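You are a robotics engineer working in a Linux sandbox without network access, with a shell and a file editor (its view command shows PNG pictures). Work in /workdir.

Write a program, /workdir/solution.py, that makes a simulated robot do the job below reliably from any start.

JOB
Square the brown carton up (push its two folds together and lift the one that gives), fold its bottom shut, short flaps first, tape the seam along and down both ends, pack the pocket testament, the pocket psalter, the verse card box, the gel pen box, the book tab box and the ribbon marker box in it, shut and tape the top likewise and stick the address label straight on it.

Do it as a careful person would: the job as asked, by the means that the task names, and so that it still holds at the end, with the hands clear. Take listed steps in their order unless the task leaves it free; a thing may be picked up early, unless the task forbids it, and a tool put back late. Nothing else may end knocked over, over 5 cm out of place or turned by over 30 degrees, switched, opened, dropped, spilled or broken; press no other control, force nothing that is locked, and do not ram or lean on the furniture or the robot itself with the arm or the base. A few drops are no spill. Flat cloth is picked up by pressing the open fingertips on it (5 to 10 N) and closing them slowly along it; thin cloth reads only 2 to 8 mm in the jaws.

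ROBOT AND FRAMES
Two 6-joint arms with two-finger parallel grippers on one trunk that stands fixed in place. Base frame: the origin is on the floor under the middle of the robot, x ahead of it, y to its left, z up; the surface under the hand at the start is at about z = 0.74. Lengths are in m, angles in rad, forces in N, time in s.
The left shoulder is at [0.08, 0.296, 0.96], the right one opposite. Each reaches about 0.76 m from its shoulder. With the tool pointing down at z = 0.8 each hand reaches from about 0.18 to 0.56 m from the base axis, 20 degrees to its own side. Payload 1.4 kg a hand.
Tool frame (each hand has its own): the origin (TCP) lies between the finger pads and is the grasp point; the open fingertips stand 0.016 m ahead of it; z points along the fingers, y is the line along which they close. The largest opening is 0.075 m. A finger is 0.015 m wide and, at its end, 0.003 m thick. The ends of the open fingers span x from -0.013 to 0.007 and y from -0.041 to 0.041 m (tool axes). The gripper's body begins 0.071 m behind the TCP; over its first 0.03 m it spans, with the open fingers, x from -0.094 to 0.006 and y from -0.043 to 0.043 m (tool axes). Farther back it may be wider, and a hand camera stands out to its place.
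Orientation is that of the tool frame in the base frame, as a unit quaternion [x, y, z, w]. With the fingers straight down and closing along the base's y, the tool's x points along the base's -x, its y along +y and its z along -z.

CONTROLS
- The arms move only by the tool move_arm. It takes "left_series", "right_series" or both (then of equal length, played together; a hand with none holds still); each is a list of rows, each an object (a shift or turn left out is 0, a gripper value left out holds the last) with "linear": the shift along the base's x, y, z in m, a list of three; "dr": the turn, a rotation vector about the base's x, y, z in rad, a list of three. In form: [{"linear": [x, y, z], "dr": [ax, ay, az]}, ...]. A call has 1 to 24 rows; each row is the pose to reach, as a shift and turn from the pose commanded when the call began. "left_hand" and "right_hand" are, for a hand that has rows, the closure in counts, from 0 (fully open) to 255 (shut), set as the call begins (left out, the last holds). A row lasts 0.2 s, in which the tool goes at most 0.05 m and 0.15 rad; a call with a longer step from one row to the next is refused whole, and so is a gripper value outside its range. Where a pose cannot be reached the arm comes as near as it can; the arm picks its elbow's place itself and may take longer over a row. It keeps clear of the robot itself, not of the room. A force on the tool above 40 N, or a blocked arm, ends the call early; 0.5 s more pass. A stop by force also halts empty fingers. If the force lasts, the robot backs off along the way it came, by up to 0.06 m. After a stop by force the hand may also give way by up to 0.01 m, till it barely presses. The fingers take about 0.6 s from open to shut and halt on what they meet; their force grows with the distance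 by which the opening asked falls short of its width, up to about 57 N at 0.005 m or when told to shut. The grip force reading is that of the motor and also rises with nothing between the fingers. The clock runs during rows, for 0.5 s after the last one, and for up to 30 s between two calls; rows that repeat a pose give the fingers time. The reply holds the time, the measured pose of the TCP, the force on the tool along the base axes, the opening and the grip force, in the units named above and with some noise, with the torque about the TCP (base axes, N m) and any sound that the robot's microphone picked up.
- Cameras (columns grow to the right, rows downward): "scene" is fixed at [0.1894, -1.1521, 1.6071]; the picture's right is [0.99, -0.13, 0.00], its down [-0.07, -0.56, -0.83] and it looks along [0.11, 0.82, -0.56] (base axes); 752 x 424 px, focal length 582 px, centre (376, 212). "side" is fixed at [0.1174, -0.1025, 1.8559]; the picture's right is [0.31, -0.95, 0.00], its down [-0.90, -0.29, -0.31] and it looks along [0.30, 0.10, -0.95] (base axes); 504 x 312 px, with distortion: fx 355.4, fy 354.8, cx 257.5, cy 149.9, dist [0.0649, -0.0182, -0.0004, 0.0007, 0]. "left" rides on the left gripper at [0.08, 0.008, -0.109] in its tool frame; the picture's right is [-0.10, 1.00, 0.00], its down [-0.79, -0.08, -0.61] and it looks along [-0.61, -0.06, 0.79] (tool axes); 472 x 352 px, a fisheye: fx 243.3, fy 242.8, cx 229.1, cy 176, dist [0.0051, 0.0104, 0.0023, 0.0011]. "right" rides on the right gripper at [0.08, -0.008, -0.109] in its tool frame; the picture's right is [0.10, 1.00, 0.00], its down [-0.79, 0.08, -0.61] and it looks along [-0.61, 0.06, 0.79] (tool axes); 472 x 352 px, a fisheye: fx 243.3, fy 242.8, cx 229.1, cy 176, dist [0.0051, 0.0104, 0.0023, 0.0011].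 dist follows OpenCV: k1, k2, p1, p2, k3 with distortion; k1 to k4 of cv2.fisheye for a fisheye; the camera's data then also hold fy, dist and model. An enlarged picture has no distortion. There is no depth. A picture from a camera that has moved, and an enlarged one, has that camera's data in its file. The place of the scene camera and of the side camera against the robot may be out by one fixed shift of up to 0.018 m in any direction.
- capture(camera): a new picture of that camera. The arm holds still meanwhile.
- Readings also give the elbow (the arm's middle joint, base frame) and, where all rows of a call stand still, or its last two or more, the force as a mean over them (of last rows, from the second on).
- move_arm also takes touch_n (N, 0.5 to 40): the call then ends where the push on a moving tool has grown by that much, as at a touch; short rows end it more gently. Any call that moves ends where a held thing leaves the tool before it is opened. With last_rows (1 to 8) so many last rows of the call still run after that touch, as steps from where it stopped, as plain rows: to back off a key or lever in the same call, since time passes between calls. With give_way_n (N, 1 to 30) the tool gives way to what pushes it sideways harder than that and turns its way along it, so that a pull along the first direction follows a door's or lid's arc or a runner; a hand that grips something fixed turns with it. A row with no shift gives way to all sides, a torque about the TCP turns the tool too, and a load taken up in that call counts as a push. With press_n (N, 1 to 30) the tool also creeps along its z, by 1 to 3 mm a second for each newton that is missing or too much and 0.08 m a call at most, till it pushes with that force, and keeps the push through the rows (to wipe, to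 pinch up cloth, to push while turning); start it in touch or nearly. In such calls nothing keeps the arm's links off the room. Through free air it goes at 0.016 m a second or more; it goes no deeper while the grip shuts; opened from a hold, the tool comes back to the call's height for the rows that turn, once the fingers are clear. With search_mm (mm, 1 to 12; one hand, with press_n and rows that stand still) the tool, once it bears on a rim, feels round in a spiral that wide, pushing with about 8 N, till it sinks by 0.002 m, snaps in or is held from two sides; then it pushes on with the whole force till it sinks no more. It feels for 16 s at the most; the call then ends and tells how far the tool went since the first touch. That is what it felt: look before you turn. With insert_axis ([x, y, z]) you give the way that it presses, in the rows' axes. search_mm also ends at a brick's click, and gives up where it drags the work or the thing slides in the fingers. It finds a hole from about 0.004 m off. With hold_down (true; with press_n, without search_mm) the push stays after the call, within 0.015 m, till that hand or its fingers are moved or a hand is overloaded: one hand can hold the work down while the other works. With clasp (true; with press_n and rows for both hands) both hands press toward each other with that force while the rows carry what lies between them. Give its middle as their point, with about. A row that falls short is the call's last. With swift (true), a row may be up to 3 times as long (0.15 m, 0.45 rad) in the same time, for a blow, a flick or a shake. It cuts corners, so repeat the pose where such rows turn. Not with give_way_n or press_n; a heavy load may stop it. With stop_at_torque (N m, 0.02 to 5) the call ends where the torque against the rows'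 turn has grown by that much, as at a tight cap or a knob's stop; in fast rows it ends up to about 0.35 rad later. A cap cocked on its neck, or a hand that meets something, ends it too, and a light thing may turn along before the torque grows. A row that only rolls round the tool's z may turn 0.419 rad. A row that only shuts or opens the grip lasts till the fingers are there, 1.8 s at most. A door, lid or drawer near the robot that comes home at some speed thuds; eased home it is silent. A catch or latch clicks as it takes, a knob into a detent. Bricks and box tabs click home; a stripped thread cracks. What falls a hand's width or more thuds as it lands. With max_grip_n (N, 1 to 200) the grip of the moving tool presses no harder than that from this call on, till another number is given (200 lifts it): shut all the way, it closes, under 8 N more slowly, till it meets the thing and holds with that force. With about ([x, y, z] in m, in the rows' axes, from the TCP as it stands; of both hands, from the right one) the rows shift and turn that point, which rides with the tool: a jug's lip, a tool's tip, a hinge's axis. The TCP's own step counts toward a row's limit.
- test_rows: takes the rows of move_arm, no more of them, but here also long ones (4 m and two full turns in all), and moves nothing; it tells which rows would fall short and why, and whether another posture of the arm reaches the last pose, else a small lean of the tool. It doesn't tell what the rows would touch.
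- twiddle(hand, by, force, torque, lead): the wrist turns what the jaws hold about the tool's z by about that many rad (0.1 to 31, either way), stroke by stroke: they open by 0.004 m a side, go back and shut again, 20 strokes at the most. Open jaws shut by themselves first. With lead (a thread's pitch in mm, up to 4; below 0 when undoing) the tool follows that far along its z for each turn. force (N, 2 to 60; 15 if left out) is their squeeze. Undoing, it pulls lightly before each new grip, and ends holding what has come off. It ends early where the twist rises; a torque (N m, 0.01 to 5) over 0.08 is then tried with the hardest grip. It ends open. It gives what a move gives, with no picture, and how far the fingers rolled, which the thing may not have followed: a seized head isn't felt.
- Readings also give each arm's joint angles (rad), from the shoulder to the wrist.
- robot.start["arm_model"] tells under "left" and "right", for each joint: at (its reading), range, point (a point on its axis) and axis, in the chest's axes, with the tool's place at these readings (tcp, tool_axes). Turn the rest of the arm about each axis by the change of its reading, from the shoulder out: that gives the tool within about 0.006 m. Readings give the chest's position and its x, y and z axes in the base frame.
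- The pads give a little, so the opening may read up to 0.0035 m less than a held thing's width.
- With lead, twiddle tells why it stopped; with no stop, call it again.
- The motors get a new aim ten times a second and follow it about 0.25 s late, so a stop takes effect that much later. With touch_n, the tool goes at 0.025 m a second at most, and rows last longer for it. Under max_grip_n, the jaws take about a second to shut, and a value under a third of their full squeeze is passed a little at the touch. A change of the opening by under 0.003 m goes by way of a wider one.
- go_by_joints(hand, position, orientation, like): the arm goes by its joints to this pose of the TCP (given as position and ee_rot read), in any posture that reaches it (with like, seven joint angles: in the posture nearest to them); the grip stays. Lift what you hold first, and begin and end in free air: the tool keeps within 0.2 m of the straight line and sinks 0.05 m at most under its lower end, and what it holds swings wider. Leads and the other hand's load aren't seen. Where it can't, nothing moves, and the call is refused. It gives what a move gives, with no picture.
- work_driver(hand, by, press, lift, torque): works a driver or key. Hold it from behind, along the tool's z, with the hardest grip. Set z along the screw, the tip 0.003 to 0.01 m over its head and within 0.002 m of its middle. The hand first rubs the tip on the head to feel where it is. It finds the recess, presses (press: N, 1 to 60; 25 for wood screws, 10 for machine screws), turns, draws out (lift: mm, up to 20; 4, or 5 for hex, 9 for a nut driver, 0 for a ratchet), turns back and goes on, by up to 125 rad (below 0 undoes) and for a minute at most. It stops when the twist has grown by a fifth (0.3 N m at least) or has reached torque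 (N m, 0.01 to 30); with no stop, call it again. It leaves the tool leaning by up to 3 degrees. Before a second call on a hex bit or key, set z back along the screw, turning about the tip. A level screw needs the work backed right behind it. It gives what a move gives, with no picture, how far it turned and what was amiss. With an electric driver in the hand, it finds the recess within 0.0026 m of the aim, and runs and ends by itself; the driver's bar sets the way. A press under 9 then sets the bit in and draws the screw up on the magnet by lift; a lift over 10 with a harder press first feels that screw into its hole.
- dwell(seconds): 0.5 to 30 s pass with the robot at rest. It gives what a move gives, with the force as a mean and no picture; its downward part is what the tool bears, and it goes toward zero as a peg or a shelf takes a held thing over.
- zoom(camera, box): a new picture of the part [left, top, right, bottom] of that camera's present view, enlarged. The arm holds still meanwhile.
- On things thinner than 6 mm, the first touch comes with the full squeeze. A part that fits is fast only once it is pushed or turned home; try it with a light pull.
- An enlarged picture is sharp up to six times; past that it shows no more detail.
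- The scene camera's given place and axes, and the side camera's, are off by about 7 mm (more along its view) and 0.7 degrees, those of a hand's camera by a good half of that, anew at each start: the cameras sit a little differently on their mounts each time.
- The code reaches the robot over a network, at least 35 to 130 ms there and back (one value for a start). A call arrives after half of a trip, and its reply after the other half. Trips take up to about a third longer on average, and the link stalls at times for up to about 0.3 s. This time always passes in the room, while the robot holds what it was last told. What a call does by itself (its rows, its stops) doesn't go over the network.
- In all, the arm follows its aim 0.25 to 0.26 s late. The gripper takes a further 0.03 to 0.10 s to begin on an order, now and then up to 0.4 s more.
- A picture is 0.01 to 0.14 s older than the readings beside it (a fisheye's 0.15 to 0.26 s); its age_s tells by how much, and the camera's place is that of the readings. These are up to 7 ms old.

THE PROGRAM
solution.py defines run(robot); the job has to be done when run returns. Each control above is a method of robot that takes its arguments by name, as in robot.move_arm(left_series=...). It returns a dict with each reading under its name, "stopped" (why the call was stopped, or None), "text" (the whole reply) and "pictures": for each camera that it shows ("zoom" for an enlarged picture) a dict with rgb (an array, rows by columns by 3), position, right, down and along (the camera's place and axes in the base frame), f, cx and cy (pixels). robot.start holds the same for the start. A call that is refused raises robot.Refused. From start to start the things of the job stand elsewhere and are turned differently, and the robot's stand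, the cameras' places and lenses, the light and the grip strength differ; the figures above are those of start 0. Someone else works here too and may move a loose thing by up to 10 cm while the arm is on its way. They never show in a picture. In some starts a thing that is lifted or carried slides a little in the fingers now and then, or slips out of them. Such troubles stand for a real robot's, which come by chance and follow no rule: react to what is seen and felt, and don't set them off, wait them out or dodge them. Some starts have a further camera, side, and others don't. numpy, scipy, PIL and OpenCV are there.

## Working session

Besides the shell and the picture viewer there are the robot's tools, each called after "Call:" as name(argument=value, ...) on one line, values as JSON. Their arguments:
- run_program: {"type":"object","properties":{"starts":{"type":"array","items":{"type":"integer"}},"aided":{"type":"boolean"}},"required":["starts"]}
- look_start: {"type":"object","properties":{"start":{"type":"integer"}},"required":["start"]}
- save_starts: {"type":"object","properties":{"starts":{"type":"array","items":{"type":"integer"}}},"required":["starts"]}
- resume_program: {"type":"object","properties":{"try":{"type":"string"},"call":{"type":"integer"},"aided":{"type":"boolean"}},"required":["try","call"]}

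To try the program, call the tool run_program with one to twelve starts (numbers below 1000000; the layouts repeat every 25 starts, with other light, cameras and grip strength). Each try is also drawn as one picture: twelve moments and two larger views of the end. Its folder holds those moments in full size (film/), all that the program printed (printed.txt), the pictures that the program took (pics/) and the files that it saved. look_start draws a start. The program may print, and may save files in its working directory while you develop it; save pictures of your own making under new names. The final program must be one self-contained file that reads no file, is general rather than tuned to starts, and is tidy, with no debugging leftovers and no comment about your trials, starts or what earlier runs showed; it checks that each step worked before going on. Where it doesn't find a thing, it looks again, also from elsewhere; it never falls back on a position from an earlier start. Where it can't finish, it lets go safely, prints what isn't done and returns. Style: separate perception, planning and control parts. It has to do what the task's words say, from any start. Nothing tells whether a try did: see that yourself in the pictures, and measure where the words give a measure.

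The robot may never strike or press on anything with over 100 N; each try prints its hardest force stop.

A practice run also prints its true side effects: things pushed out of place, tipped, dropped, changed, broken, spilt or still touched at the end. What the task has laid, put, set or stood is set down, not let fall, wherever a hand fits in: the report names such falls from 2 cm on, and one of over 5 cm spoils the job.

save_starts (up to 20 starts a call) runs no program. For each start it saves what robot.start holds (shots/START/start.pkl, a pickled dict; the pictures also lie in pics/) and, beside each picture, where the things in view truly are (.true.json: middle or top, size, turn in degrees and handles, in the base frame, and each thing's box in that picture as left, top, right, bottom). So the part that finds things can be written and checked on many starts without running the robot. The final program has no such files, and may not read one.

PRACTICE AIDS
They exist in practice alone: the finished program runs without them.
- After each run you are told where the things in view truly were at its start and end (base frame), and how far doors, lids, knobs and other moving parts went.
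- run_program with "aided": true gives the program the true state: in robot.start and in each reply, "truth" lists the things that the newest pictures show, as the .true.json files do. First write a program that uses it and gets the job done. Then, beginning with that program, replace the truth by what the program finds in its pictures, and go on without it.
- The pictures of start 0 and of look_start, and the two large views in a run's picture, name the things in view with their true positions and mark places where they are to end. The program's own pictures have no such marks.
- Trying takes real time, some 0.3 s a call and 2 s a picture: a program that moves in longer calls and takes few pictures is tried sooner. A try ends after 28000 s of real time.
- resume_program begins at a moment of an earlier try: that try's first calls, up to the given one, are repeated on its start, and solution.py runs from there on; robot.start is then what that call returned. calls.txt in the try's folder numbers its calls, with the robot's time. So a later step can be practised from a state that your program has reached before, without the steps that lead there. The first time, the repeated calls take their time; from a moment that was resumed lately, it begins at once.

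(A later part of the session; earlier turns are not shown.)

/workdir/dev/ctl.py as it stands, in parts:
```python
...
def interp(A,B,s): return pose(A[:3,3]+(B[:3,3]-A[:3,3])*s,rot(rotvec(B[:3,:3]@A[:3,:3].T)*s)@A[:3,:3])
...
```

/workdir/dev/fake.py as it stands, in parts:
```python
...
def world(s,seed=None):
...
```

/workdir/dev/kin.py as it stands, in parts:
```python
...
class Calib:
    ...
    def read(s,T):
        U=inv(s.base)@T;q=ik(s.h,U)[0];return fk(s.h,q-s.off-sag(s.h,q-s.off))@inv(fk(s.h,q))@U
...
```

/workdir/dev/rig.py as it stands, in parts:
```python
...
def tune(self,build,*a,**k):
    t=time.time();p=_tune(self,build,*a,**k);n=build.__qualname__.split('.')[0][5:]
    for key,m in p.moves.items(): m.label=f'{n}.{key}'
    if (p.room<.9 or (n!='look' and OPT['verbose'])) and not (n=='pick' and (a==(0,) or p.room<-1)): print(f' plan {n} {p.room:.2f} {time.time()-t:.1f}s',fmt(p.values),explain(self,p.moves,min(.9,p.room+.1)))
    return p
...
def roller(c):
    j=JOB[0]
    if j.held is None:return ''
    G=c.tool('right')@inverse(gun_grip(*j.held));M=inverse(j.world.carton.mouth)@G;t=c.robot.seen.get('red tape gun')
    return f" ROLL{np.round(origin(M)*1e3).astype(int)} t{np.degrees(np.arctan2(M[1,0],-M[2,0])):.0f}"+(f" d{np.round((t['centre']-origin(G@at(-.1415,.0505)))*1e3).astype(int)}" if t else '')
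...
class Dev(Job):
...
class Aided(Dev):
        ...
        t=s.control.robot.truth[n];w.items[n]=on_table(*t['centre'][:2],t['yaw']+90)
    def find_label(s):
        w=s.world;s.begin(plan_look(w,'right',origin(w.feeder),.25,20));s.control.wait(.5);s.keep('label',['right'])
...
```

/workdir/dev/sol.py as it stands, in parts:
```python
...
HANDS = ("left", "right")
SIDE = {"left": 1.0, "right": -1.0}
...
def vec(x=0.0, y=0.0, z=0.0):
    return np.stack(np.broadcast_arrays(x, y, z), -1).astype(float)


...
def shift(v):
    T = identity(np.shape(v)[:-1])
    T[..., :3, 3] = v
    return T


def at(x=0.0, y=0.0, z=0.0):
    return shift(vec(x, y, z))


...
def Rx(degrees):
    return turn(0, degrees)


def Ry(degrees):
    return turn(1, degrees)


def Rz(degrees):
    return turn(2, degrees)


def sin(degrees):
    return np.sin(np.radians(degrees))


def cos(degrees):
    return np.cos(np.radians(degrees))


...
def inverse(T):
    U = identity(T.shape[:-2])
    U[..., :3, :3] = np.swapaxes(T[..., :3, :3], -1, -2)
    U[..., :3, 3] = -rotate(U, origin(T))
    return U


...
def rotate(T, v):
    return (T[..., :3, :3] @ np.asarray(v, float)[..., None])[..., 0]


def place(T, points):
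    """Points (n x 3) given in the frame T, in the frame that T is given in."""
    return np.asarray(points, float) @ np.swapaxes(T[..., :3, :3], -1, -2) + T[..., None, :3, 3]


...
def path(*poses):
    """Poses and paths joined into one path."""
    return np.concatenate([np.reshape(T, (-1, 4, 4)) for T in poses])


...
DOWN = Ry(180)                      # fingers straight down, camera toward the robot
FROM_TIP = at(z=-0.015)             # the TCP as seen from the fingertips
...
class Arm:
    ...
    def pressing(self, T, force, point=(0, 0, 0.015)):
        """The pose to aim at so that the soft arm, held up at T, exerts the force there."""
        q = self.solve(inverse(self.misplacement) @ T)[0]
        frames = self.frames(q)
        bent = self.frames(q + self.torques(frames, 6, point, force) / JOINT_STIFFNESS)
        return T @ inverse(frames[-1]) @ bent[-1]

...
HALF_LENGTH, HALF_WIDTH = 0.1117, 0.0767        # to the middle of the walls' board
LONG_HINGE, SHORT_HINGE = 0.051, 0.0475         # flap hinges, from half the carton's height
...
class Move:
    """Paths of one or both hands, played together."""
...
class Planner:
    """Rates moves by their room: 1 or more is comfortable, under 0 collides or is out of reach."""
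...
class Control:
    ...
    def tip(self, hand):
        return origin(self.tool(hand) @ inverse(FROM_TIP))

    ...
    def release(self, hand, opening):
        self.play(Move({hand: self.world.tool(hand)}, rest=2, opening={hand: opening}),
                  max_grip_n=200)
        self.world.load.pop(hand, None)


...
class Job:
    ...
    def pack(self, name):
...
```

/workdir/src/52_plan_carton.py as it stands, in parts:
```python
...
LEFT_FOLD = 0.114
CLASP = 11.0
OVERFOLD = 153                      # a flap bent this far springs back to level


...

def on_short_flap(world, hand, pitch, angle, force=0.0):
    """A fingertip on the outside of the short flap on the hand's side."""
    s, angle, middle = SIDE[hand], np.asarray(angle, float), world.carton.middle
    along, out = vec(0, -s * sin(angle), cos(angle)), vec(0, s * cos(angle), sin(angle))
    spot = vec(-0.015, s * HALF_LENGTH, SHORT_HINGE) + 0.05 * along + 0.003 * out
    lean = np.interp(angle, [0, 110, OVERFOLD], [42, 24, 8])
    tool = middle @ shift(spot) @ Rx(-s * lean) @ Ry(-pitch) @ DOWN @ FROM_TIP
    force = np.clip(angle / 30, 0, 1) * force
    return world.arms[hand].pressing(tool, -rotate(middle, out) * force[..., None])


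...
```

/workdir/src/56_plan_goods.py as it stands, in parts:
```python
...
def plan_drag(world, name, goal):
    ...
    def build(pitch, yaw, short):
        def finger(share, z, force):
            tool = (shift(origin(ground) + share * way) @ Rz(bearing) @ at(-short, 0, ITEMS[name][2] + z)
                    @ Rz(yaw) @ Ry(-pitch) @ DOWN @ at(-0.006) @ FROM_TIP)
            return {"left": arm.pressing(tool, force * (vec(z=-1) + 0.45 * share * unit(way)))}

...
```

View /workdir/view/a.png

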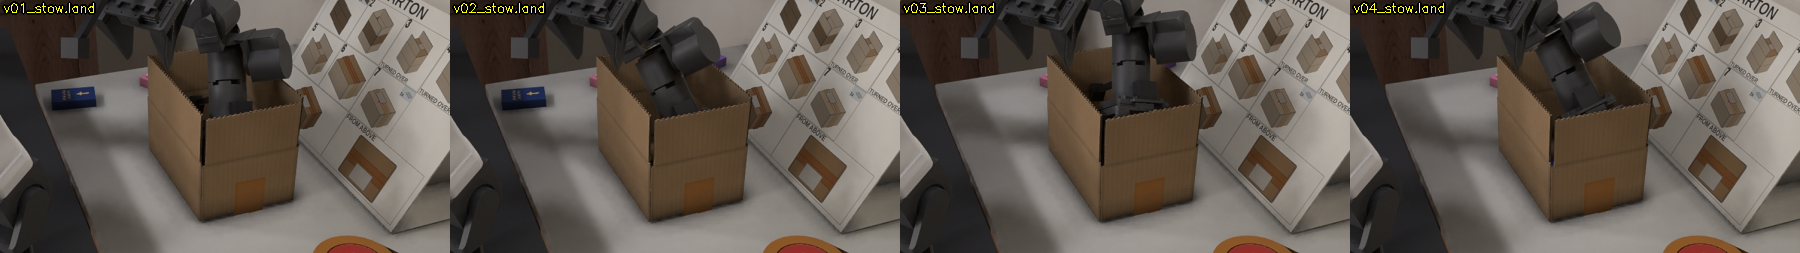

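```bash
cd /workdir; W=200 tools/log 'w=|pick\.' | cut -c1-60,95-200 | tail -14; tools/log | grep -A8 'step 14' | cut -c1-150; tail -7 runs/056_start10/calls.txt
```

```text
 #185 478s None l:e[-2 -1 -1] F[-1 1 3] w=0.0557 | carton[0.nt[0.331,0.228,0.752] y-79.0 t0
 #192 496s None l:e[1 1 0] F[-5 4 1] w=0.0629 | carton[0.496[0.393,-0.094,0.759] y-179.0 t0
 #198 509s pick.lower l:e[-1 1 1] F[0 -1 2] | carton[0.496,-.259,0.751] y-179.0 t0
 #199 512s None l:e[0 0 -1] F[1 0 0] w=0.0439 | carton[0.496,0.259,0.751] y179.0 t0
 #205 524s None l:e[0 0 1] F[-2 2 2] w=0.0509 | carton[0.497,-0.061,0.758] y179.0 t0
 plan drag 1.14 0.1s pitch=12.3 yaw=60 short=0.00256 
 #218 554s pick.lower l:e[-1 0 0] F[-1 0 3] | carton[0.497,-47,0.267,0.749] y82.0 t0
 #219 557s None l:e[0 0 0] F[0 0 0] w=0.0538 | carton[0.497,347,0.265,0.749] y83.0 t0
 #226 571s None l:e[1 0 0] F[-6 5 0] w=0.0611 | carton[0.496.392,-0.089,0.78] y1.0 t0
 #233 586s pick.lower l:e[0 -1 2] F[0 -1 1] | carton[0.496,-.311,0.75] y-68.0 t0
 #234 589s None l:e[0 1 1] F[3 -1 -1] w=0.0347 | carton[0.495,0.317,0.75] y-67.0 t0
 #240 601s None l:e[0 1 -1] F[2 -1 0] w=0.0427 | carton[0.497,-0.086,0.78] y-179.0 t0
 #246 614s pick.lower l:e[0 1 0] F[1 -1 3] | carton[0.496,-0167,0.752] y-91.0 t0
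 #247 617s None l:e[0 -1 0] F[0 0 0] w=0.0521 | carton[0.496,0.167,0.752] y-91.0 t0
== step 14 call 241 pack the verse card box
 plan pick 0.97 0.0s pitch=35 roll=-2.37 
 #246 614s pick.lower l:e[0 1 0] F[1 -1 3] | carton[0.496,-0.03,0.793] y-88.0 t90 box[0.423,0.167,0.752] y-91.0 t0
 #247 617s None l:e[0 -1 0] F[0 0 0] w=0.0521 | carton[0.496,-0.03,0.793] y-88.0 t90 box[0.423,0.167,0.752] y-91.0 t0
 plan stow 0.97 0.0s y=-0.052 lean=16.6 entry_x=0.011 entry_y=0 entry_lean=5 
File "/workdir/dev/sol.py",line 1246,in go
 self.control.play(Move({hand: way},0.048,opening=opening))
 ~~~~~~~~~~~~~~~~~^^^^^^^^^^^^^^^^^^^^^^^^^^^^^^^^^^^^^^^^^^^
 File "/workdir/dev/rig.py",line 41,in play
244 608.5 s capture
245 612.0 s move_arm
246 613.6 s move_arm
247 617.0 s move_arm
248 617.9 s move_arm
249 619.1 s move_arm
250 619.2 s zoom
```

```bash
cd /workdir
sed -i 's/0.45 \* share \* unit(way)/0.9 * share * unit(way)/; s/finger(\([01]\), 0, 6)/finger(\1, 0, 5)/' src/56_plan_goods.py
python3 - <<'E'
p='/workdir/dev/rig.py';s=open(p).read()
s=s.replace('''    def find_label(s):''','''    def pack(s,n):
        g=s.world.items[n]
        try:Dev.pack(s,n)
        except Setback as e:
            print('  Setback',e);s.control.release('left',.07);s.world.items[n]=g;Dev.pack(s,n)
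    def find_label(s):''')
open(p,'w').write(s)
E
tools/sol "rig.Aided,10,56,14,22,shots=('flaps.bend','flaps.lock','flaps.near','flaps.shut','flaps.free','strip.off','label.press','label.free'),side_shots=('strip.off',),end='side'"
```

```text
(no output)
```

Call:
resume_program(try="056_start10", call=241, aided=true)

```text
start 10: the program ran to its end; ended at 818 s after 84 calls; force stops 0; side effects: kit gun is still touched; kit carton back top is still touched; picture: runs/057_start10/film.png
truly, at the start (base frame, m): brown carton middle [0.387, -0.009, 0.742], turned -100.0 degrees; pocket testament middle [0.304, 0.186, 0.752], turned -78.0 degrees; brown carton inside top [0.343, -0.001, 0.818], turned -100.0 degrees; pocket psalter middle [0.255, 0.299, 0.749], turned 80.0 degrees; verse card box middle [0.423, 0.167, 0.752], turned -91.0 degrees; gel pen box middle [0.547, 0.259, 0.751], turned -179.0 degrees; book tab box middle [0.431, 0.303, 0.75], turned -149.0 degrees; ribbon marker box middle [0.648, 0.311, 0.75], turned -68.0 degrees; address label middle [0.446, -0.493, 0.815], turned -92.0 degrees; brown carton back bottom flap middle [0.274, -0.142, 0.751], turned to 0.0 degrees (shut 90.0, open 0.0); brown carton front bottom flap middle [0.3, 0.006, 0.742], turned to 0.0 degrees (shut 90.0, open 0.0); brown carton left bottom flap middle [0.309, 0.04, 0.748], turned to 0.0 degrees (shut 90.0, open 0.0); brown carton right bottom flap middle [0.272, -0.177, 0.744], turned to -0.0 degrees (shut 90.0, open 0.0); brown carton back wall middle [0.362, -0.157, 0.751], turned to 178.0 degrees (shut 90.0, open 0.0); brown carton left wall middle [0.393, 0.026, 0.748], turned to 2.0 degrees (shut 90.0, open 0.0); brown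 carton right wall middle [0.356, -0.192, 0.744], turned to 2.0 degrees (shut 90.0, open 0.0)
truly, at the end (base frame, m): brown carton middle [0.524, -0.011, 0.792], turned -87.0 degrees; pocket testament middle [0.42, -0.077, 0.759], turned -178.0 degrees; pocket psalter middle [0.423, -0.071, 0.78], turned 2.0 degrees; verse card box middle [0.423, -0.068, 0.801], turned -179.0 degrees; gel pen box middle [0.485, -0.043, 0.758], turned -179.0 degrees; book tab box middle [0.481, -0.072, 0.799], turned -178.0 degrees; ribbon marker box middle [0.487, -0.069, 0.779], turned -178.0 degrees; address label middle [0.446, -0.493, 0.815], turned -92.0 degrees; brown carton back top flap middle [0.384, -0.012, 0.879], turned to 20.2 degrees (shut 90.0, open 0.0); brown carton left top flap middle [0.442, 0.062, 0.839], turned to 90.2 degrees (shut 90.0, open 0.0); red tape gun middle [0.346, -0.549, 1.265], turned -42.0 degrees; brown carton back wall middle [0.371, -0.013, 0.792], turned to 87.5 degrees (shut 90.0, open 0.0); brown carton front top flap middle [0.524, -0.011, 0.881], turned to 0.2 degrees (shut 90.0, open 0.0); brown carton left wall middle [0.441, 0.1, 0.792], turned to 92.4 degrees (shut 90.0, open 0.0); brown carton right top flap middle [0.453, -0.086, 0.849], turned to 75.2 degrees (shut 90.0, open 0.0); brown carton back bottom flap middle [0.409, -0.01, 0.742], turned to 90.0 degrees (shut 90.0, open 0.0)
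truly, parts that move: brown carton back bottom flap turns from 90 (shut) to 0 (open) degrees: 0 at the start, 0 to 90.1 on the way, 90 at the end; brown carton front bottom flap turns from 90 (shut) to 0 (open) degrees: 0 at the start, 0 to 90.1 on the way, 90.1 at the end; brown carton left bottom flap turns from 90 (shut) to 0 (open) degrees: 0 at the start, 0 to 90 on the way, 89.7 at the end; brown carton right bottom flap turns from 90 (shut) to 0 (open) degrees: -0 at the start, -0 to 90 on the way, 89.8 at the end; brown carton back wall turns from 90 (shut) to 0 (open) degrees: 178 at the start, 87.5 to 178 on the way, 87.5 at the end; brown carton left wall turns from 90 (shut) to 0 (open) degrees: 2 at the start, 2 to 92.4 on the way, 92.4 at the end; brown carton right wall turns from 90 (shut) to 0 (open) degrees: 2 at the start, 2 to 92.3 on the way, 92.3 at the end; brown carton back top flap turns from 90 (shut) to 0 (open) degrees: 1.3 at the start, 1.2 to 55.3 on the way, 20.2 at the end
```

```bash
cd /workdir; W=150 tools/log '==|stow\.(f)|flaps|plan|Error|Setback|carton \[|\.(hold|down|up|crest)'; tools/v 4 450 'v*.[bnsfop]*'
```

```text
== step 14 call 241 pack the verse card box
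 plan pick 0.97 0.0s pitch=35 roll=-2.37 
 plan stow 0.97 0.0s y=-0.052 lean=16.6 entry_x=0.011 entry_y=0 entry_lean=5 
 #255 638s stow.free l:e[1 -1 -2] F[7 -5 1] | carton[0.496,-0.03,0.793] y-88.0 t90 box[0.393,-0.085,0.801] y-180.0 t0
== step 15 call 255 pack the book tab box
 plan pick 2.01 0.0s pitch=35 roll=0 
 plan stow 1.02 0.1s y=-0.0568 lean=16.6 entry_x=-0.00426 entry_y=0.00111 entry_lean=4.24 
 #267 666s stow.free l:e[1 0 1] F[-7 7 -5] | box[0.454,-0.09,0.8] y-178.0 t0 carton[0.496,-0.03,0.793] y-88.0 t90
== step 16 call 267 fold the top
 plan flaps -0.31 6.4s pitch=8.88 near_pitch=25.2 far_pitch=4.81 far_lean=44.6 bend:r.free[4]=-0.31
 #270 687s flaps.short l:e[2 -5 4] F[0 0 5] r:e[2 5 5] F[-1 -1 4] | box[0.454,-0.09,0.799] y-178.0 t0 carton[0.496,-0.03,0.793] y-88.0 t90 lt=111 rt=1
 #272 694s flaps.bend l:e[3 -12 4] F[-4 0 3] r:e[9 22 15] F[1 1 16] | box[0.454,-0.089,0.799] y-179.0 t0 carton[0.496,-0.03,0.792] y-88.0 t90 lt=152 r
 #274 696s flaps.out l:e[1 1 -2] F[-1 0 -3] | box[0.454,-0.089,0.799] y-179.0 t0 carton[0.496,-0.03,0.792] y-88.0 t90 rt=109
 #275 698s flaps.across l:e[-1 1 1] F[-1 -1 3] | box[0.454,-0.089,0.799] y-179.0 t0 carton[0.496,-0.03,0.792] y-88.0 t90 rt=109
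 #276 701s flaps.lock l:e[-12 -12 12] F[-12 4 11] | box[0.456,-0.092,0.799] y179.0 t0 carton[0.501,-0.034,0.792] y-90.0 t90 bt=33 rt=109
 #278 704s flaps.near l:e[20 -35 46] F[-4 4 21] r:e[1 -3 1] F[-10 -2 -4] | box[0.489,-0.108,0.799] y176.0 t0 carton[0.537,-0.053,0.792] y-93.0 t90 bt=
 #280 706s flaps.beyond r:e[-1 1 8] F[5 -2 8] | box[0.49,-0.109,0.799] y176.0 t0 carton[0.539,-0.054,0.792] y-94.0 t90 bt=48 rt=85
 #281 709s flaps.catch r:e[13 3 9] F[6 -1 7] | box[0.49,-0.109,0.799] y176.0 t0 carton[0.539,-0.054,0.792] y-94.0 t90 bt=48 rt=85
 #283 716s flaps.shut r:e[40 9 26] F[-2 -7 21] | box[0.49,-0.108,0.799] y176.0 t0 carton[0.539,-0.054,0.792] y-94.0 t90 bt=48 ft=-13 rt=85
 #285 720s flaps.free l:e[-3 -1 -1] F[1 0 -3] r:e[0 1 -1] F[-1 0 -3] | box[0.49,-0.108,0.799] y175.0 t0 carton[0.54,-0.054,0.792] y-94.0 t90 bt=27 rt=
 carton [0.463 -0.049] -4.0 off [40. -21.] -4 carton[0.54,-0.054,0.792] y-94.0 t90 bt=27 rt=79
== step 17 call 293 take the tape gun
 plan take_gun 1.87 0.0s pitch=20 rear=62 slide=0 
== step 18 call 304 tack the seam
 plan tack 0.25 4.8s hold_y=0.07 hold_lean=34.1 start_y=-0.06 run_tilt=51.2 end_tilt=57 cut:r.free[0]=0.25
 #306 771s tack.hold l:e[5 -5 5] F[-1 0 4] ROLL[149 -348 -46] t2 d[-1 -2 1] | box[0.484,-0.099,0.799] y-179.0 t0 carton[0.53,-0.039,0.792] y-89.0 t90 
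 #312 788s tack.down r:e[5 -7 2] F[2 -2 3] ROLL[-42 -70 10] t70 d[-1 3 -1] | box[0.483,-0.083,0.799] y-180.0 t0 carton[0.528,-0.023,0.792] y-89.0 t90 
 carton [0.451 -0.024] 1.0 off [-12. 24.] 5 carton[0.528,-0.023,0.792] y-89.0 t90 bt=18 rt=74
== step 19 call 321 tape the seam
 plan strip 0.26 6.1s hold_y=0.075 hold_yaw=-27.9 hold_lean=72 start_tilt=9.72 run_tilt=44.1 end_tilt=56.4 cut:r.free[0]=0.26
 #324 818s strip.hold l:e[66 -59 149] F[-1 0 6] ROLL[-94 -611 299] t-24 d[0 0 0] | box[0.481,-0.072,0.799] y-178.0 t0 carton[0.524,-0.011,0.792] y-87.
 raise Setback(trouble)
sol.Setback: stopped in row 14 (left hand): the arm was blocked (hand on something outside); the commanded pose is now the measured one
```

View /workdir/view/a.png

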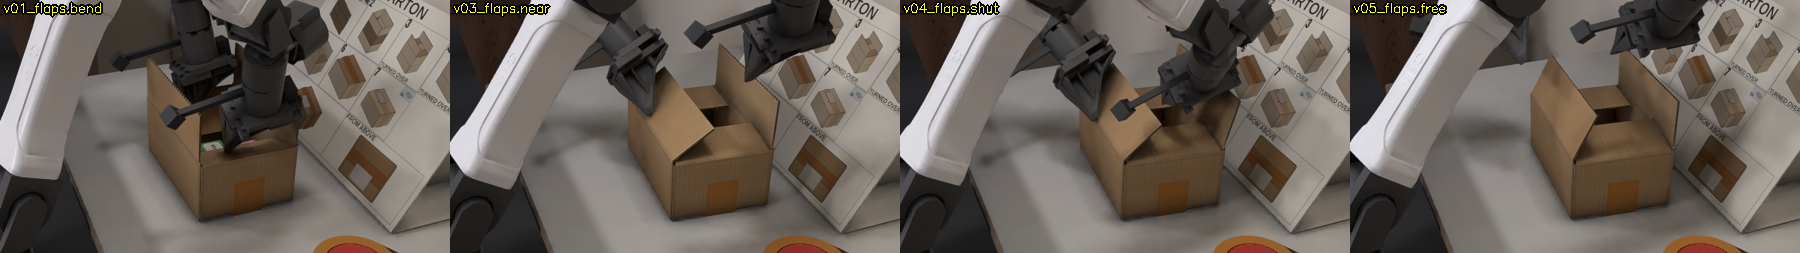

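```bash
cd /workdir
python3 - <<'E'
p='src/52_plan_carton.py';s=open(p).read()
a=s.index('def on_short_flap')
s=s[:a]+'''def on_short_flap(world, hand, angle, force=0.0, x=-0.015, radius=0.05, attitude=None):
    """A fingertip on the outside of the short flap on the hand's side."""
    s, angle, middle = SIDE[hand], np.asarray(angle, float), world.carton.middle
    along, out = vec(0, -s * sin(angle), cos(angle)), vec(0, s * cos(angle), sin(angle))
    spot = vec(x, s * HALF_LENGTH, SHORT_HINGE) + radius * along + 0.003 * out
    if attitude is None:
        attitude = Rx(-s * np.interp(angle, [0, 110, OVERFOLD], [42, 24, 8])) @ Ry(-11)
    push = -rotate(middle, out) * (np.clip(angle / 30, 0, 1) * force)[..., None]
    return world.arms[hand].pressing(middle @ shift(spot) @ attitude @ DOWN @ FROM_TIP, push)


def on_long_flap(world, hand, pitch, lean, y, angle, force=0.0):
    """A fingertip on the outside of a long flap: the left on the near one, the right on the far."""
    s, angle, middle = SIDE[hand], np.asarray(angle, float), world.carton.middle
    along, out = vec(s * sin(angle), 0, cos(angle)), vec(-s * cos(angle), 0, sin(angle))
    spot = (vec(-s * HALF_WIDTH, y, LONG_HINGE) + 0.058 * along
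            + (0.002 + 0.006 * cos(angle))[..., None] * out)
    tool = middle @ shift(spot) @ Rx(-s * lean) @ Ry(-pitch) @ DOWN @ FROM_TIP
    push = -(out + 0.35 * along * cos(angle)[..., None]) * (np.clip(angle / 20, 0, 1) * force)[..., None]
    return world.arms[hand].pressing(tool, rotate(middle, push))


def plan_flaps(world):
    """Fold the short flaps in, then the long ones, which are left leaning toward each other.

    A short flap stays level only if it is bent far into the carton. Over the goods there is no
    room for that, so there the right one is pinned down until the near flap covers it.
    """
    work = dict(ignore=("carton", "packed"))
    left, right = (partial(on_short_flap, world, hand) for hand in HANDS)
    fold, bend, back = np.linspace(-5, 108, 10), np.linspace(117, OVERFOLD, 5), [130, 110, 90, 90]
    left_out = at(0, [0, 0, 0, 0.02], [0, 0, 0, 0.105]) @ left(back)
    early, late, opening = [0, 10, 20, 32, 45], [60, 75, 90], [75, 60, 45, 25, 20]

    def build(near_pitch, near_y, far_pitch, far_lean, pin_x, pin_lean):
        near = partial(on_long_flap, world, "left", near_pitch, 50, near_y)
        far = partial(on_long_flap, world, "right", far_pitch, far_lean, near_y - 0.028)
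        pin = partial(right, x=pin_x, radius=0.06, attitude=Rx(pin_lean) @ Ry(-5) @ Rz(90))
        over_near, over_far = at(z=[0.045, 0]) @ near(-14), at(z=[0.045, 0]) @ far(-14)
        if world.packed:
            folds = {"bend": Move({"left": left(bend, 3.5)}, 0.012, 25, **work),
                     "out": Move({"left": left_out, "right": at(z=[0, 0, 0.04, 0.08]) @ right([80, 55, 55, 55])},
                                 0.03, **work),
                     "turn": Move({"right": at(z=[0.08, 0]) @ pin(52)}, **work),
                     "pin": Move({"right": pin([70, 90, 109, 109], [0, 2, 3, 19])}, 0.012, **work),
                     "across": Move({"left": over_near}, **work),
                     "near": Move({"left": near(early + late[:2], FLAP_PUSH)}, 0.008, 5, **work),
                     "anchor": Move({"left": near([80, 90, 90], [10, 12, 17]),
                                     "right": at(z=[0.01, 0.06, 0.12]) @ pin(109)}, 0.02, **work),
                     "beyond": Move({"right": over_far}, **work),
                     "shut": Move({"right": far(early + late, FLAP_PUSH)}, 0.008, 25, **work)}
        else:
            rise = at([0.005, 0.02, 0.05, 0.08], [-0.025, -0.05, -0.06, -0.05], [0.045, 0.085, 0.105, 0.12])
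            folds = {"bend": Move({"left": left(bend, 3.5), "right": right(bend, 3.5)}, 0.012, 25, **work),
                     "out": Move({"left": left_out, "right": at(z=[0, 0, 0, 0.01]) @ right(back)}, 0.03, **work),
                     "rise": Move({"right": rise @ right(108)}, **work),
                     "across": Move({"left": over_near, "right": over_far}, **work),
                     "shut": Move({"left": near(early + late, FLAP_PUSH), "right": far(early + late, FLAP_PUSH)},
                                  0.008, 25, **work)}
        return {"hover": Move({"left": at(y=0.03) @ left(0), "right": at(y=-0.03) @ right(0)},
                              opening=dict.fromkeys(HANDS, 0.0)),
                "short": Move({"left": left(fold, 3.5), "right": right(fold, 3.5)}, 0.01, **work),
                **folds,
                "free": Move({"left": at(z=[0, 0, 0, 0, 0.05]) @ near(opening),
                              "right": at(z=[0, 0, 0, 0, 0.05]) @ far(opening)}, 0.015, **work)}

    return Planner(world).tune(build, near_pitch=(25, 10, 35), far_pitch=(5, 0, 15), far_lean=(50, 35, 60),
                               near_y=(-0.025, -0.035, -0.01) if world.packed else (0.014, 0.012, 0.016),
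                               pin_x=(0.028, 0.015, 0.04), pin_lean=(25, 12, 38))
'''
s=s.replace("CLASP = 11.0\n","CLASP = 11.0\nFLAP_PUSH = 10.0\n")
open(p,'w').write(s)
p='dev/rig.py';s=open(p).read()
s=s.replace("    if j.held is None:return ''\n","    if j.held is None:return ' TIP'+''.join(str(np.round(place(inverse(j.world.carton.mouth),[c.tip(h)])[0]*1e3).astype(int)) for h in HANDS) if OPT.get('tips') else ''\n")
open(p,'w').write(s)
E
tools/sol "rig.Aided,10,57,16,16,tips=1,trace={'flaps.near':4,'flaps.shut':6},shots=('flaps.pin','flaps.near','flaps.shut','flaps.free')"; tools/dry
```

```text
 plan flaps 0.87 7.0s near_pitch=27.2 far_pitch=5.33 far_lean=50.1 near_y=-0.0201 pin_x=0.0323 pin_lean=33.8 near:arms[1]=0.87
```

Call:
resume_program(try="057_start10", call=267, aided=true)

```text
start 10: the program ran to its end; ended at 726 s after 24 calls; force stops 1, the hardest at 41 N; side effects: kit carton front top is still touched; picture: runs/058_start10/film.png
truly, at the start (base frame, m): brown carton middle [0.387, -0.009, 0.742], turned -100.0 degrees; pocket testament middle [0.304, 0.186, 0.752], turned -78.0 degrees; brown carton inside top [0.343, -0.001, 0.818], turned -100.0 degrees; pocket psalter middle [0.255, 0.299, 0.749], turned 80.0 degrees; verse card box middle [0.423, 0.167, 0.752], turned -91.0 degrees; gel pen box middle [0.547, 0.259, 0.751], turned -179.0 degrees; book tab box middle [0.431, 0.303, 0.75], turned -149.0 degrees; ribbon marker box middle [0.648, 0.311, 0.75], turned -68.0 degrees; address label middle [0.446, -0.493, 0.815], turned -92.0 degrees; brown carton back bottom flap middle [0.274, -0.142, 0.751], turned to 0.0 degrees (shut 90.0, open 0.0); brown carton front bottom flap middle [0.3, 0.006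, 0.742], turned to 0.0 degrees (shut 90.0, open 0.0); brown carton left bottom flap middle [0.309, 0.04, 0.748], turned to 0.0 degrees (shut 90.0, open 0.0); brown carton right bottom flap middle [0.272, -0.177, 0.744], turned to -0.0 degrees (shut 90.0, open 0.0); brown carton back wall middle [0.362, -0.157, 0.751], turned to 178.0 degrees (shut 90.0, open 0.0); brown carton left wall middle [0.393, 0.026, 0.748], turned to 2.0 degrees (shut 90.0, open 0.0); brown carton right wall middle [0.356, -0.192, 0.744], turned to 2.0 degrees (shut 90.0, open 0.0)
truly, at the end (base frame, m): brown carton middle [0.543, -0.099, 0.792], turned -111.0 degrees; pocket testament middle [0.421, -0.119, 0.759], turned 159.0 degrees; brown carton inside top [0.471, -0.072, 0.748], turned -111.0 degrees; pocket psalter middle [0.426, -0.114, 0.78], turned -21.0 degrees; verse card box middle [0.427, -0.107, 0.801], turned 158.0 degrees; gel pen box middle [0.495, -0.112, 0.758], turned 157.0 degrees; book tab box middle [0.482, -0.137, 0.799], turned 158.0 degrees; ribbon marker box middle [0.487, -0.137, 0.779], turned 158.0 degrees; address label middle [0.446, -0.493, 0.815], turned -92.0 degrees; brown carton back wall middle [0.401, -0.04, 0.793], turned to 88.2 degrees (shut 90.0, open 0.0); brown carton front top flap middle [0.546, -0.1, 0.881], turned to -3.7 degrees (shut 90.0, open 0.0); brown carton right top flap middle [0.447, -0.141, 0.852], turned to 71.0 degrees (shut 90.0, open 0.0); brown carton back top flap middle [0.41, -0.044, 0.88], turned to 13.6 degrees (shut 90.0, open 0.0); brown carton left top flap middle [0.497, 0.0, 0.839], turned to 90.4 degrees (shut 90.0, open 0.0); brown carton back bottom flap middle [0.437, -0.054, 0.742], turned to 90.0 degrees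 (shut 90.0, open 0.0); brown carton right wall middle [0.433, -0.174, 0.792], turned to 91.8 degrees (shut 90.0, open 0.0)
truly, parts that move: brown carton back bottom flap turns from 90 (shut) to 0 (open) degrees: 0 at the start, 0 to 90 on the way, 90 at the end; brown carton front bottom flap turns from 90 (shut) to 0 (open) degrees: 0 at the start, 0 to 90.2 on the way, 90 at the end; brown carton left bottom flap turns from 90 (shut) to 0 (open) degrees: 0 at the start, 0 to 89.9 on the way, 89.7 at the end; brown carton right bottom flap turns from 90 (shut) to 0 (open) degrees: -0 at the start, -0 to 89.9 on the way, 89.7 at the end; brown carton back wall turns from 90 (shut) to 0 (open) degrees: 178 at the start, 88.2 to 178 on the way, 88.2 at the end; brown carton left wall turns from 90 (shut) to 0 (open) degrees: 2 at the start, 2 to 91.8 on the way, 91.8 at the end; brown carton right wall turns from 90 (shut) to 0 (open) degrees: 2 at the start, 2 to 91.8 on the way, 91.8 at the end; brown carton right top flap turns from 90 (shut) to 0 (open) degrees: -1.5 at the start, -1.5 to 109.4 on the way, 71 at the end
```

```bash
cd /workdir; W=250 tools/log | sed 's/[lr]:e\[[^]]*\]//g; s/carton\[/[/; s/,0.79[0-9]//; s/ t90//' | uniq; tools/v 4 450 'v*.[bnsfop]*'
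```

```text
== step 16 call 267 fold the top
 plan flaps 0.87 6.6s near_pitch=27.2 far_pitch=5.33 far_lean=50.1 near_y=-0.0201 pin_x=0.0323 pin_lean=33.8 near:arms[1]=0.87
 #270 688s flaps.short  F[0 0 4]  F[-5 -3 4] TIP[-17 65 -20][-17 -67 -20] | [0.496,-0.03] y-88.0 lt=112 rt=109
 #272 695s flaps.bend  F[-4 0 2] TIP[-16 87 -48][-17 -67 -20] | [0.497,-0.03] y-88.0 lt=153 rt=109
 #273 697s flaps.out  F[0 0 -4]  F[0 -1 -3] TIP[-16 80 101][-15 -72 104] | [0.497,-0.03] y-88.0 rt=64
 #274 701s flaps.turn  F[-2 0 2] TIP[-16 80 101][32 -66 35] | [0.497,-0.03] y-88.0 rt=64
 #275 704s flaps.pin  F[0 6 18] TIP[-15 80 101][31 -58 -29] | [0.497,-0.03] y-88.0 rt=109
 #277 705s flaps.across  F[-1 0 3] TIP[-100 -19 53][31 -58 -29] | [0.497,-0.03] y-88.0 rt=109
 .  F[-8 1 3] TIP[-77 -18 55][31 -58 -29] [0.497,-0.03] y-88.0 bt=10 rt=109
 .  F[-8 1 0] TIP[-61 -11 46][31 -58 -29] [0.502,-0.034] y-91.0 bt=18 rt=109
 .  F[-9 5 7] TIP[-44 -5 25][32 -62 -32] [0.524,-0.063] y-102.0 bt=16 rt=109
 .  F[-11 10 15] TIP[-40 -14 14][34 -65 -33] [0.528,-0.071] y-103.0 bt=28 rt=109
 .  F[-14 11 19] TIP[-38 -19 10][36 -69 -33] [0.531,-0.075] y-104.0 bt=32 rt=109
 .  F[-13 12 18] TIP[-38 -19 10][36 -69 -33] [0.531,-0.076] y-104.0 bt=32 rt=109
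 #283 714s flaps.near  F[-13 12 18] TIP[-38 -19 10][36 -69 -33] | [0.531,-0.076] y-104.0 bt=32 rt=109
 #285 716s flaps.anchor  F[0 0 1]  F[-3 -1 -3] TIP[-52 17 -56][31 -56 96] | [0.54,-0.1] y-112.0 bt=14 rt=71
 #286 720s flaps.beyond  F[3 0 3] TIP[-53 17 -56][96 -47 58] | [0.54,-0.1] y-112.0 bt=14 rt=71
 .  F[11 0 0] TIP[-53 17 -56][59 -48 52] [0.54,-0.1] y-112.0 bt=14 rt=71
 .  F[9 2 7] TIP[-53 17 -56][41 -51 45] [0.54,-0.1] y-112.0 bt=14 rt=71
 .  F[0 -7 31] TIP[-53 17 -56][44 -51 25] [0.54,-0.1] y-112.0 bt=14 rt=71
 #290 726s flaps.shut  F[-6 -1 10] TIP[-53 17 -56][63 -50 34] | [0.543,-0.099] y-111.0 bt=14 ft=-4 rt=71
orkdir/dev/sol.py",line 1294,in fold
 self.control.play(*moves.values())
 ~~~~~~~~~~~~~~~~~^^^^^^^^^^^^^^^^^
 File "/workdir/dev/rig.py",line 41,in play
 try:_play(self,m,**o)
 ~~~~~^^^^^^^^^^^^
 File "/workdir/dev/sol.py",line 1175,in play
 self.send(batch,{**closures,**options})
 ~~~~~~~~~^^^^^^^^^^^^^^^^^^^^^^^^^^^^^^^^
 File "/workdir/dev/rig.py",line 55,in send
 _send(self,rows,o)
 ~~~~~^^^^^^^^^^^^^
 File "/workdir/dev/sol.py",line 1192,in send
 raise Setback(trouble)
sol.Setback: stopped in row 3 (right hand): the force on the tool passed its limit at 41 N (the readings are from after the stop); the commanded pose is now the measured one
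```

View /workdir/view/a.png

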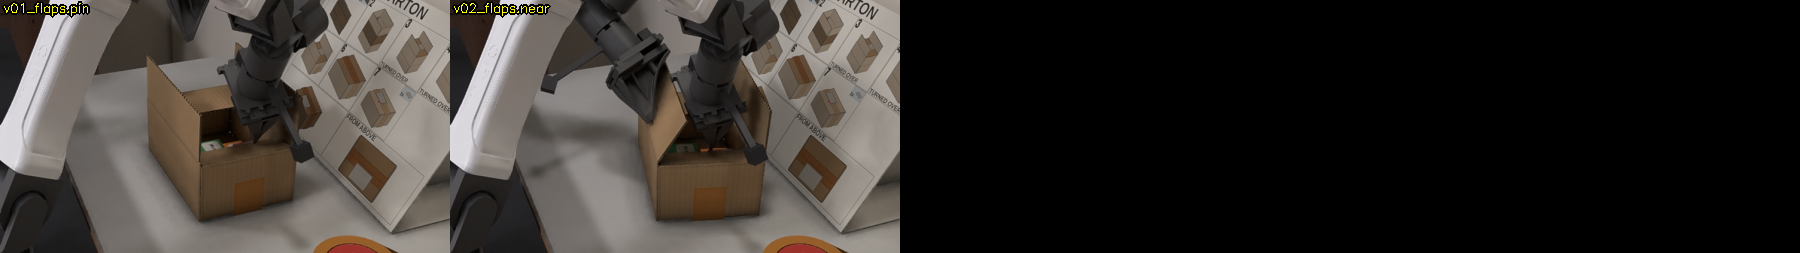

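```bash
cd /workdir; python3 - <<'E'
p='src/52_plan_carton.py';s=open(p).read()
a=s.index('def on_long_flap');b=s.index('def plan_flaps')
s=s[:a]+'''def long_flap_axes(hand, angle):
    """Along and out of a long flap: the near one for the left hand, the far one for the right."""
    s = SIDE[hand]
    return vec(s * sin(angle), 0, cos(angle)), vec(-s * cos(angle), 0, sin(angle))


def long_flap_push(world, hand, angle, force):
    along, out = long_flap_axes(hand, angle)
    strength = np.clip(np.asarray(angle) / 20, 0, 1) * force
    return rotate(world.carton.middle, -(out + 0.35 * along * cos(angle)[..., None]) * strength[..., None])


def on_long_flap(world, hand, pitch, lean, y, angle, force=0.0, radius=0.058):
    along, out = long_flap_axes(hand, angle)
    spot = (vec(-SIDE[hand] * HALF_WIDTH, y, LONG_HINGE) + radius * along
            + (0.002 + 0.006 * cos(angle))[..., None] * out)
    tool = world.carton.middle @ shift(spot) @ Rx(-SIDE[hand] * lean) @ Ry(-pitch) @ DOWN @ FROM_TIP
    return world.arms[hand].pressing(tool, long_flap_push(world, hand, angle, force))


'''+s[b:]
s=s.replace('''                     "near": Move({"left": near(early + late[:2], FLAP_PUSH)}, 0.008, 5, **work),
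                     "anchor": Move({"left": near([80, 90, 90], [10, 12, 17]),
                                     "right": at(z=[0.01, 0.06, 0.12]) @ pin(109)}, 0.02, **work),
                     "beyond": Move({"right": over_far}, **work),
                     "shut": Move({"right": far(early + late, FLAP_PUSH)}, 0.008, 25, **work)}
''','''                     "near": Move(against("left", near, "right", pin(109, ANCHOR)), 0.008, **work),
                     "anchor": Move({"left": near([90] * 3, [FLAP_PUSH, ANCHOR, ANCHOR]),
                                     "right": at(z=[0.01, 0.06, 0.12]) @ pin(109)}, 0.02, **work),
                     "beyond": Move({"right": over_far}, **work),
                     "shut": Move(against("right", far, "left", near(90, ANCHOR)), 0.008, 25, **work)}
''').replace("[0, 2, 3, 19]","[0, 2, 3, ANCHOR]").replace("FLAP_PUSH = 10.0\n","FLAP_PUSH = 10.0\nANCHOR = 19.0\n")
s=s.replace('''    def build(near_pitch, near_y,''','''    def against(pusher, on_flap, holder, anchor):
        """One hand folds a long flap while the other holds the carton against its push."""
        push = long_flap_push(world, pusher, early + late, FLAP_PUSH) * (1, 1, 0)
        return {pusher: on_flap(early + late, FLAP_PUSH),
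                holder: world.arms[holder].pressing(path(*[anchor] * len(push)), -push)}

    def build(near_pitch, near_y,''')
s=s.replace("near_y - 0.028)","near_y - stagger)").replace("near_y=(-0.025, -0.035, -0.01) if world.packed else (0.014, 0.012, 0.016),\n                               ","").replace("def build(near_pitch, near_y, ","def build(near_pitch, ")
s=s.replace("    early, late, opening =","    near_y, stagger = (-0.038, 0.012) if world.packed else (0.012, 0.024)\n    early, late, opening =")
open(p,'w').write(s)
E
tools/sol "rig.Aided,10,57,16,16,tips=1,trace={'flaps.near':4,'flaps.shut':6},shots=('flaps.pin','flaps.near','flaps.shut','flaps.free')"; tools/dry
```

```text
 plan flaps 0.68 7.8s near_pitch=29.7 far_pitch=5.1 far_lean=49.7 pin_x=0.0374 pin_lean=38 near:arms[1]=0.68 free:arms[0]=0.75
```

Call:
resume_program(try="057_start10", call=267, aided=true)

```text
start 10: the program ran to its end; ended at 727 s after 24 calls; force stops 1, the hardest at 44 N; side effects: kit carton back top is still touched; kit carton front top is still touched; picture: runs/059_start10/film.png
truly, at the start (base frame, m): brown carton middle [0.387, -0.009, 0.742], turned -100.0 degrees; pocket testament middle [0.304, 0.186, 0.752], turned -78.0 degrees; brown carton inside top [0.343, -0.001, 0.818], turned -100.0 degrees; pocket psalter middle [0.255, 0.299, 0.749], turned 80.0 degrees; verse card box middle [0.423, 0.167, 0.752], turned -91.0 degrees; gel pen box middle [0.547, 0.259, 0.751], turned -179.0 degrees; book tab box middle [0.431, 0.303, 0.75], turned -149.0 degrees; ribbon marker box middle [0.648, 0.311, 0.75], turned -68.0 degrees; address label middle [0.446, -0.493, 0.815], turned -92.0 degrees; brown carton back bottom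 flap middle [0.274, -0.142, 0.751], turned to 0.0 degrees (shut 90.0, open 0.0); brown carton front bottom flap middle [0.3, 0.006, 0.742], turned to 0.0 degrees (shut 90.0, open 0.0); brown carton left bottom flap middle [0.309, 0.04, 0.748], turned to 0.0 degrees (shut 90.0, open 0.0); brown carton right bottom flap middle [0.272, -0.177, 0.744], turned to -0.0 degrees (shut 90.0, open 0.0); brown carton back wall middle [0.362, -0.157, 0.751], turned to 178.0 degrees (shut 90.0, open 0.0); brown carton left wall middle [0.393, 0.026, 0.748], turned to 2.0 degrees (shut 90.0, open 0.0); brown carton right wall middle [0.356, -0.192, 0.744], turned to 2.0 degrees (shut 90.0, open 0.0)
truly, at the end (base frame, m): brown carton middle [0.528, -0.067, 0.792], turned -98.0 degrees; pocket testament middle [0.413, -0.114, 0.759], turned 172.0 degrees; brown carton inside top [0.451, -0.057, 0.748], turned -98.0 degrees; pocket psalter middle [0.416, -0.108, 0.78], turned -8.0 degrees; verse card box middle [0.416, -0.101, 0.801], turned 171.0 degrees; gel pen box middle [0.483, -0.092, 0.758], turned 170.0 degrees; book tab box middle [0.476, -0.119, 0.799], turned 170.0 degrees; ribbon marker box middle [0.481, -0.117, 0.779], turned 171.0 degrees; address label middle [0.446, -0.493, 0.815], turned -92.0 degrees; brown carton back top flap middle [0.405, -0.046, 0.867], turned to 50.1 degrees (shut 90.0, open 0.0); brown carton front top flap middle [0.521, -0.066, 0.881], turned to 9.6 degrees (shut 90.0, open 0.0); brown carton right top flap middle [0.443, -0.128, 0.842], turned to 85.4 degrees (shut 90.0, open 0.0); brown carton back wall middle [0.376, -0.042, 0.792], turned to 88.2 degrees (shut 90.0, open 0.0); brown carton left top flap middle [0.46, 0.019,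 0.839], turned to 90.3 degrees (shut 90.0, open 0.0); brown carton right wall middle [0.437, -0.165, 0.792], turned to 91.8 degrees (shut 90.0, open 0.0); brown carton back bottom flap middle [0.414, -0.047, 0.742], turned to 90.1 degrees (shut 90.0, open 0.0)
truly, parts that move: brown carton back bottom flap turns from 90 (shut) to 0 (open) degrees: 0 at the start, 0 to 90.1 on the way, 90.1 at the end; brown carton front bottom flap turns from 90 (shut) to 0 (open) degrees: 0 at the start, 0 to 90.2 on the way, 90 at the end; brown carton left bottom flap turns from 90 (shut) to 0 (open) degrees: 0 at the start, 0 to 89.9 on the way, 89.9 at the end; brown carton right bottom flap turns from 90 (shut) to 0 (open) degrees: -0 at the start, -0 to 89.9 on the way, 89.7 at the end; brown carton back wall turns from 90 (shut) to 0 (open) degrees: 178 at the start, 88.2 to 178 on the way, 88.2 at the end; brown carton left wall turns from 90 (shut) to 0 (open) degrees: 2 at the start, 2 to 91.8 on the way, 91.8 at the end; brown carton right wall turns from 90 (shut) to 0 (open) degrees: 2 at the start, 2 to 91.8 on the way, 91.8 at the end; brown carton right top flap turns from 90 (shut) to 0 (open) degrees: -1.5 at the start, -1.5 to 109.5 on the way, 85.4 at the end
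```

```bash
cd /workdir; W=250 tools/log | sed 's/[lr]:e\[[^]]*\]//g; s/carton\[/[/; s/,0.79[0-9]//; s/ t90//' | uniq | tail -n +7 | grep -v '~~\|File\|self\.'; tools/v 4 450 'v*.[bnsfop]*'
```

```text
 #275 704s flaps.pin  F[-1 6 18] TIP[-15 80 101][36 -58 -29] | [0.497,-0.03] y-88.0 rt=109
 #277 706s flaps.across  F[-1 0 3] TIP[-101 -36 53][36 -58 -29] | [0.497,-0.03] y-88.0 rt=109
 .  F[-6 1 0]  F[2 6 18] TIP[-80 -36 56][27 -57 -29] [0.497,-0.03] y-88.0 bt=6 rt=109
 .  F[-11 4 5]  F[2 9 22] TIP[-65 -33 50][-4 -54 -30] [0.497,-0.03] y-88.0 bt=17 rt=110
 .  F[-11 2 6]  F[-2 8 21] TIP[-60 -30 30][-9 -54 -30] [0.497,-0.03] y-88.0 bt=32 rt=110
 .  F[-12 1 10]  F[0 5 19] TIP[-56 -37 17][10 -55 -31] [0.506,-0.038] y-91.0 bt=40 rt=109
 .  F[-14 10 18]  F[4 3 15] TIP[-44 -46 12][34 -64 -32] [0.52,-0.054] y-95.0 bt=46 rt=109
 .  F[-12 9 22]  F[3 3 12] TIP[-39 -50 8][45 -67 -33] [0.525,-0.063] y-97.0 bt=52 rt=109
 #283 714s flaps.near  F[-12 9 22]  F[3 3 12] TIP[-39 -50 8][45 -67 -33] | [0.525,-0.063] y-97.0 bt=52 rt=109
 #285 716s flaps.anchor  F[-3 -2 20]  F[-2 -1 -4] TIP[-39 -45 -5][39 -55 96] | [0.527,-0.067] y-98.0 bt=72
 #286 720s flaps.beyond  F[4 -2 9] TIP[-39 -45 -5][99 -46 69] | [0.527,-0.067] y-98.0 bt=72
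 .  F[-5 0 0]  F[-9 -3 19] TIP[-35 -46 -2][63 -49 57] [0.527,-0.067] y-98.0 bt=73
 .  F[6 -1 11]  F[-9 -3 16] TIP[-34 -46 -1][38 -51 48] [0.527,-0.067] y-98.0 bt=73 ft=9
 .  F[-6 -9 29]  F[-6 -1 19] TIP[-37 -45 -4][26 -47 33] [0.527,-0.067] y-98.0 bt=73 ft=18
 #290 727s flaps.shut  F[-7 -4 11]  F[-2 -1 5] TIP[-35 -57 16][31 -43 47] | [0.528,-0.067] y-98.0 bt=50 ft=10 rt=85
orkdir/dev/sol.py",line 1310,in fold
 try:_play(self,m,**o)
 _send(self,rows,o)
 raise Setback(trouble)
sol.Setback: stopped in row 3 (right hand): the force on the tool passed its limit at 44 N (the readings are from after the stop); the commanded pose is now the measured one
```

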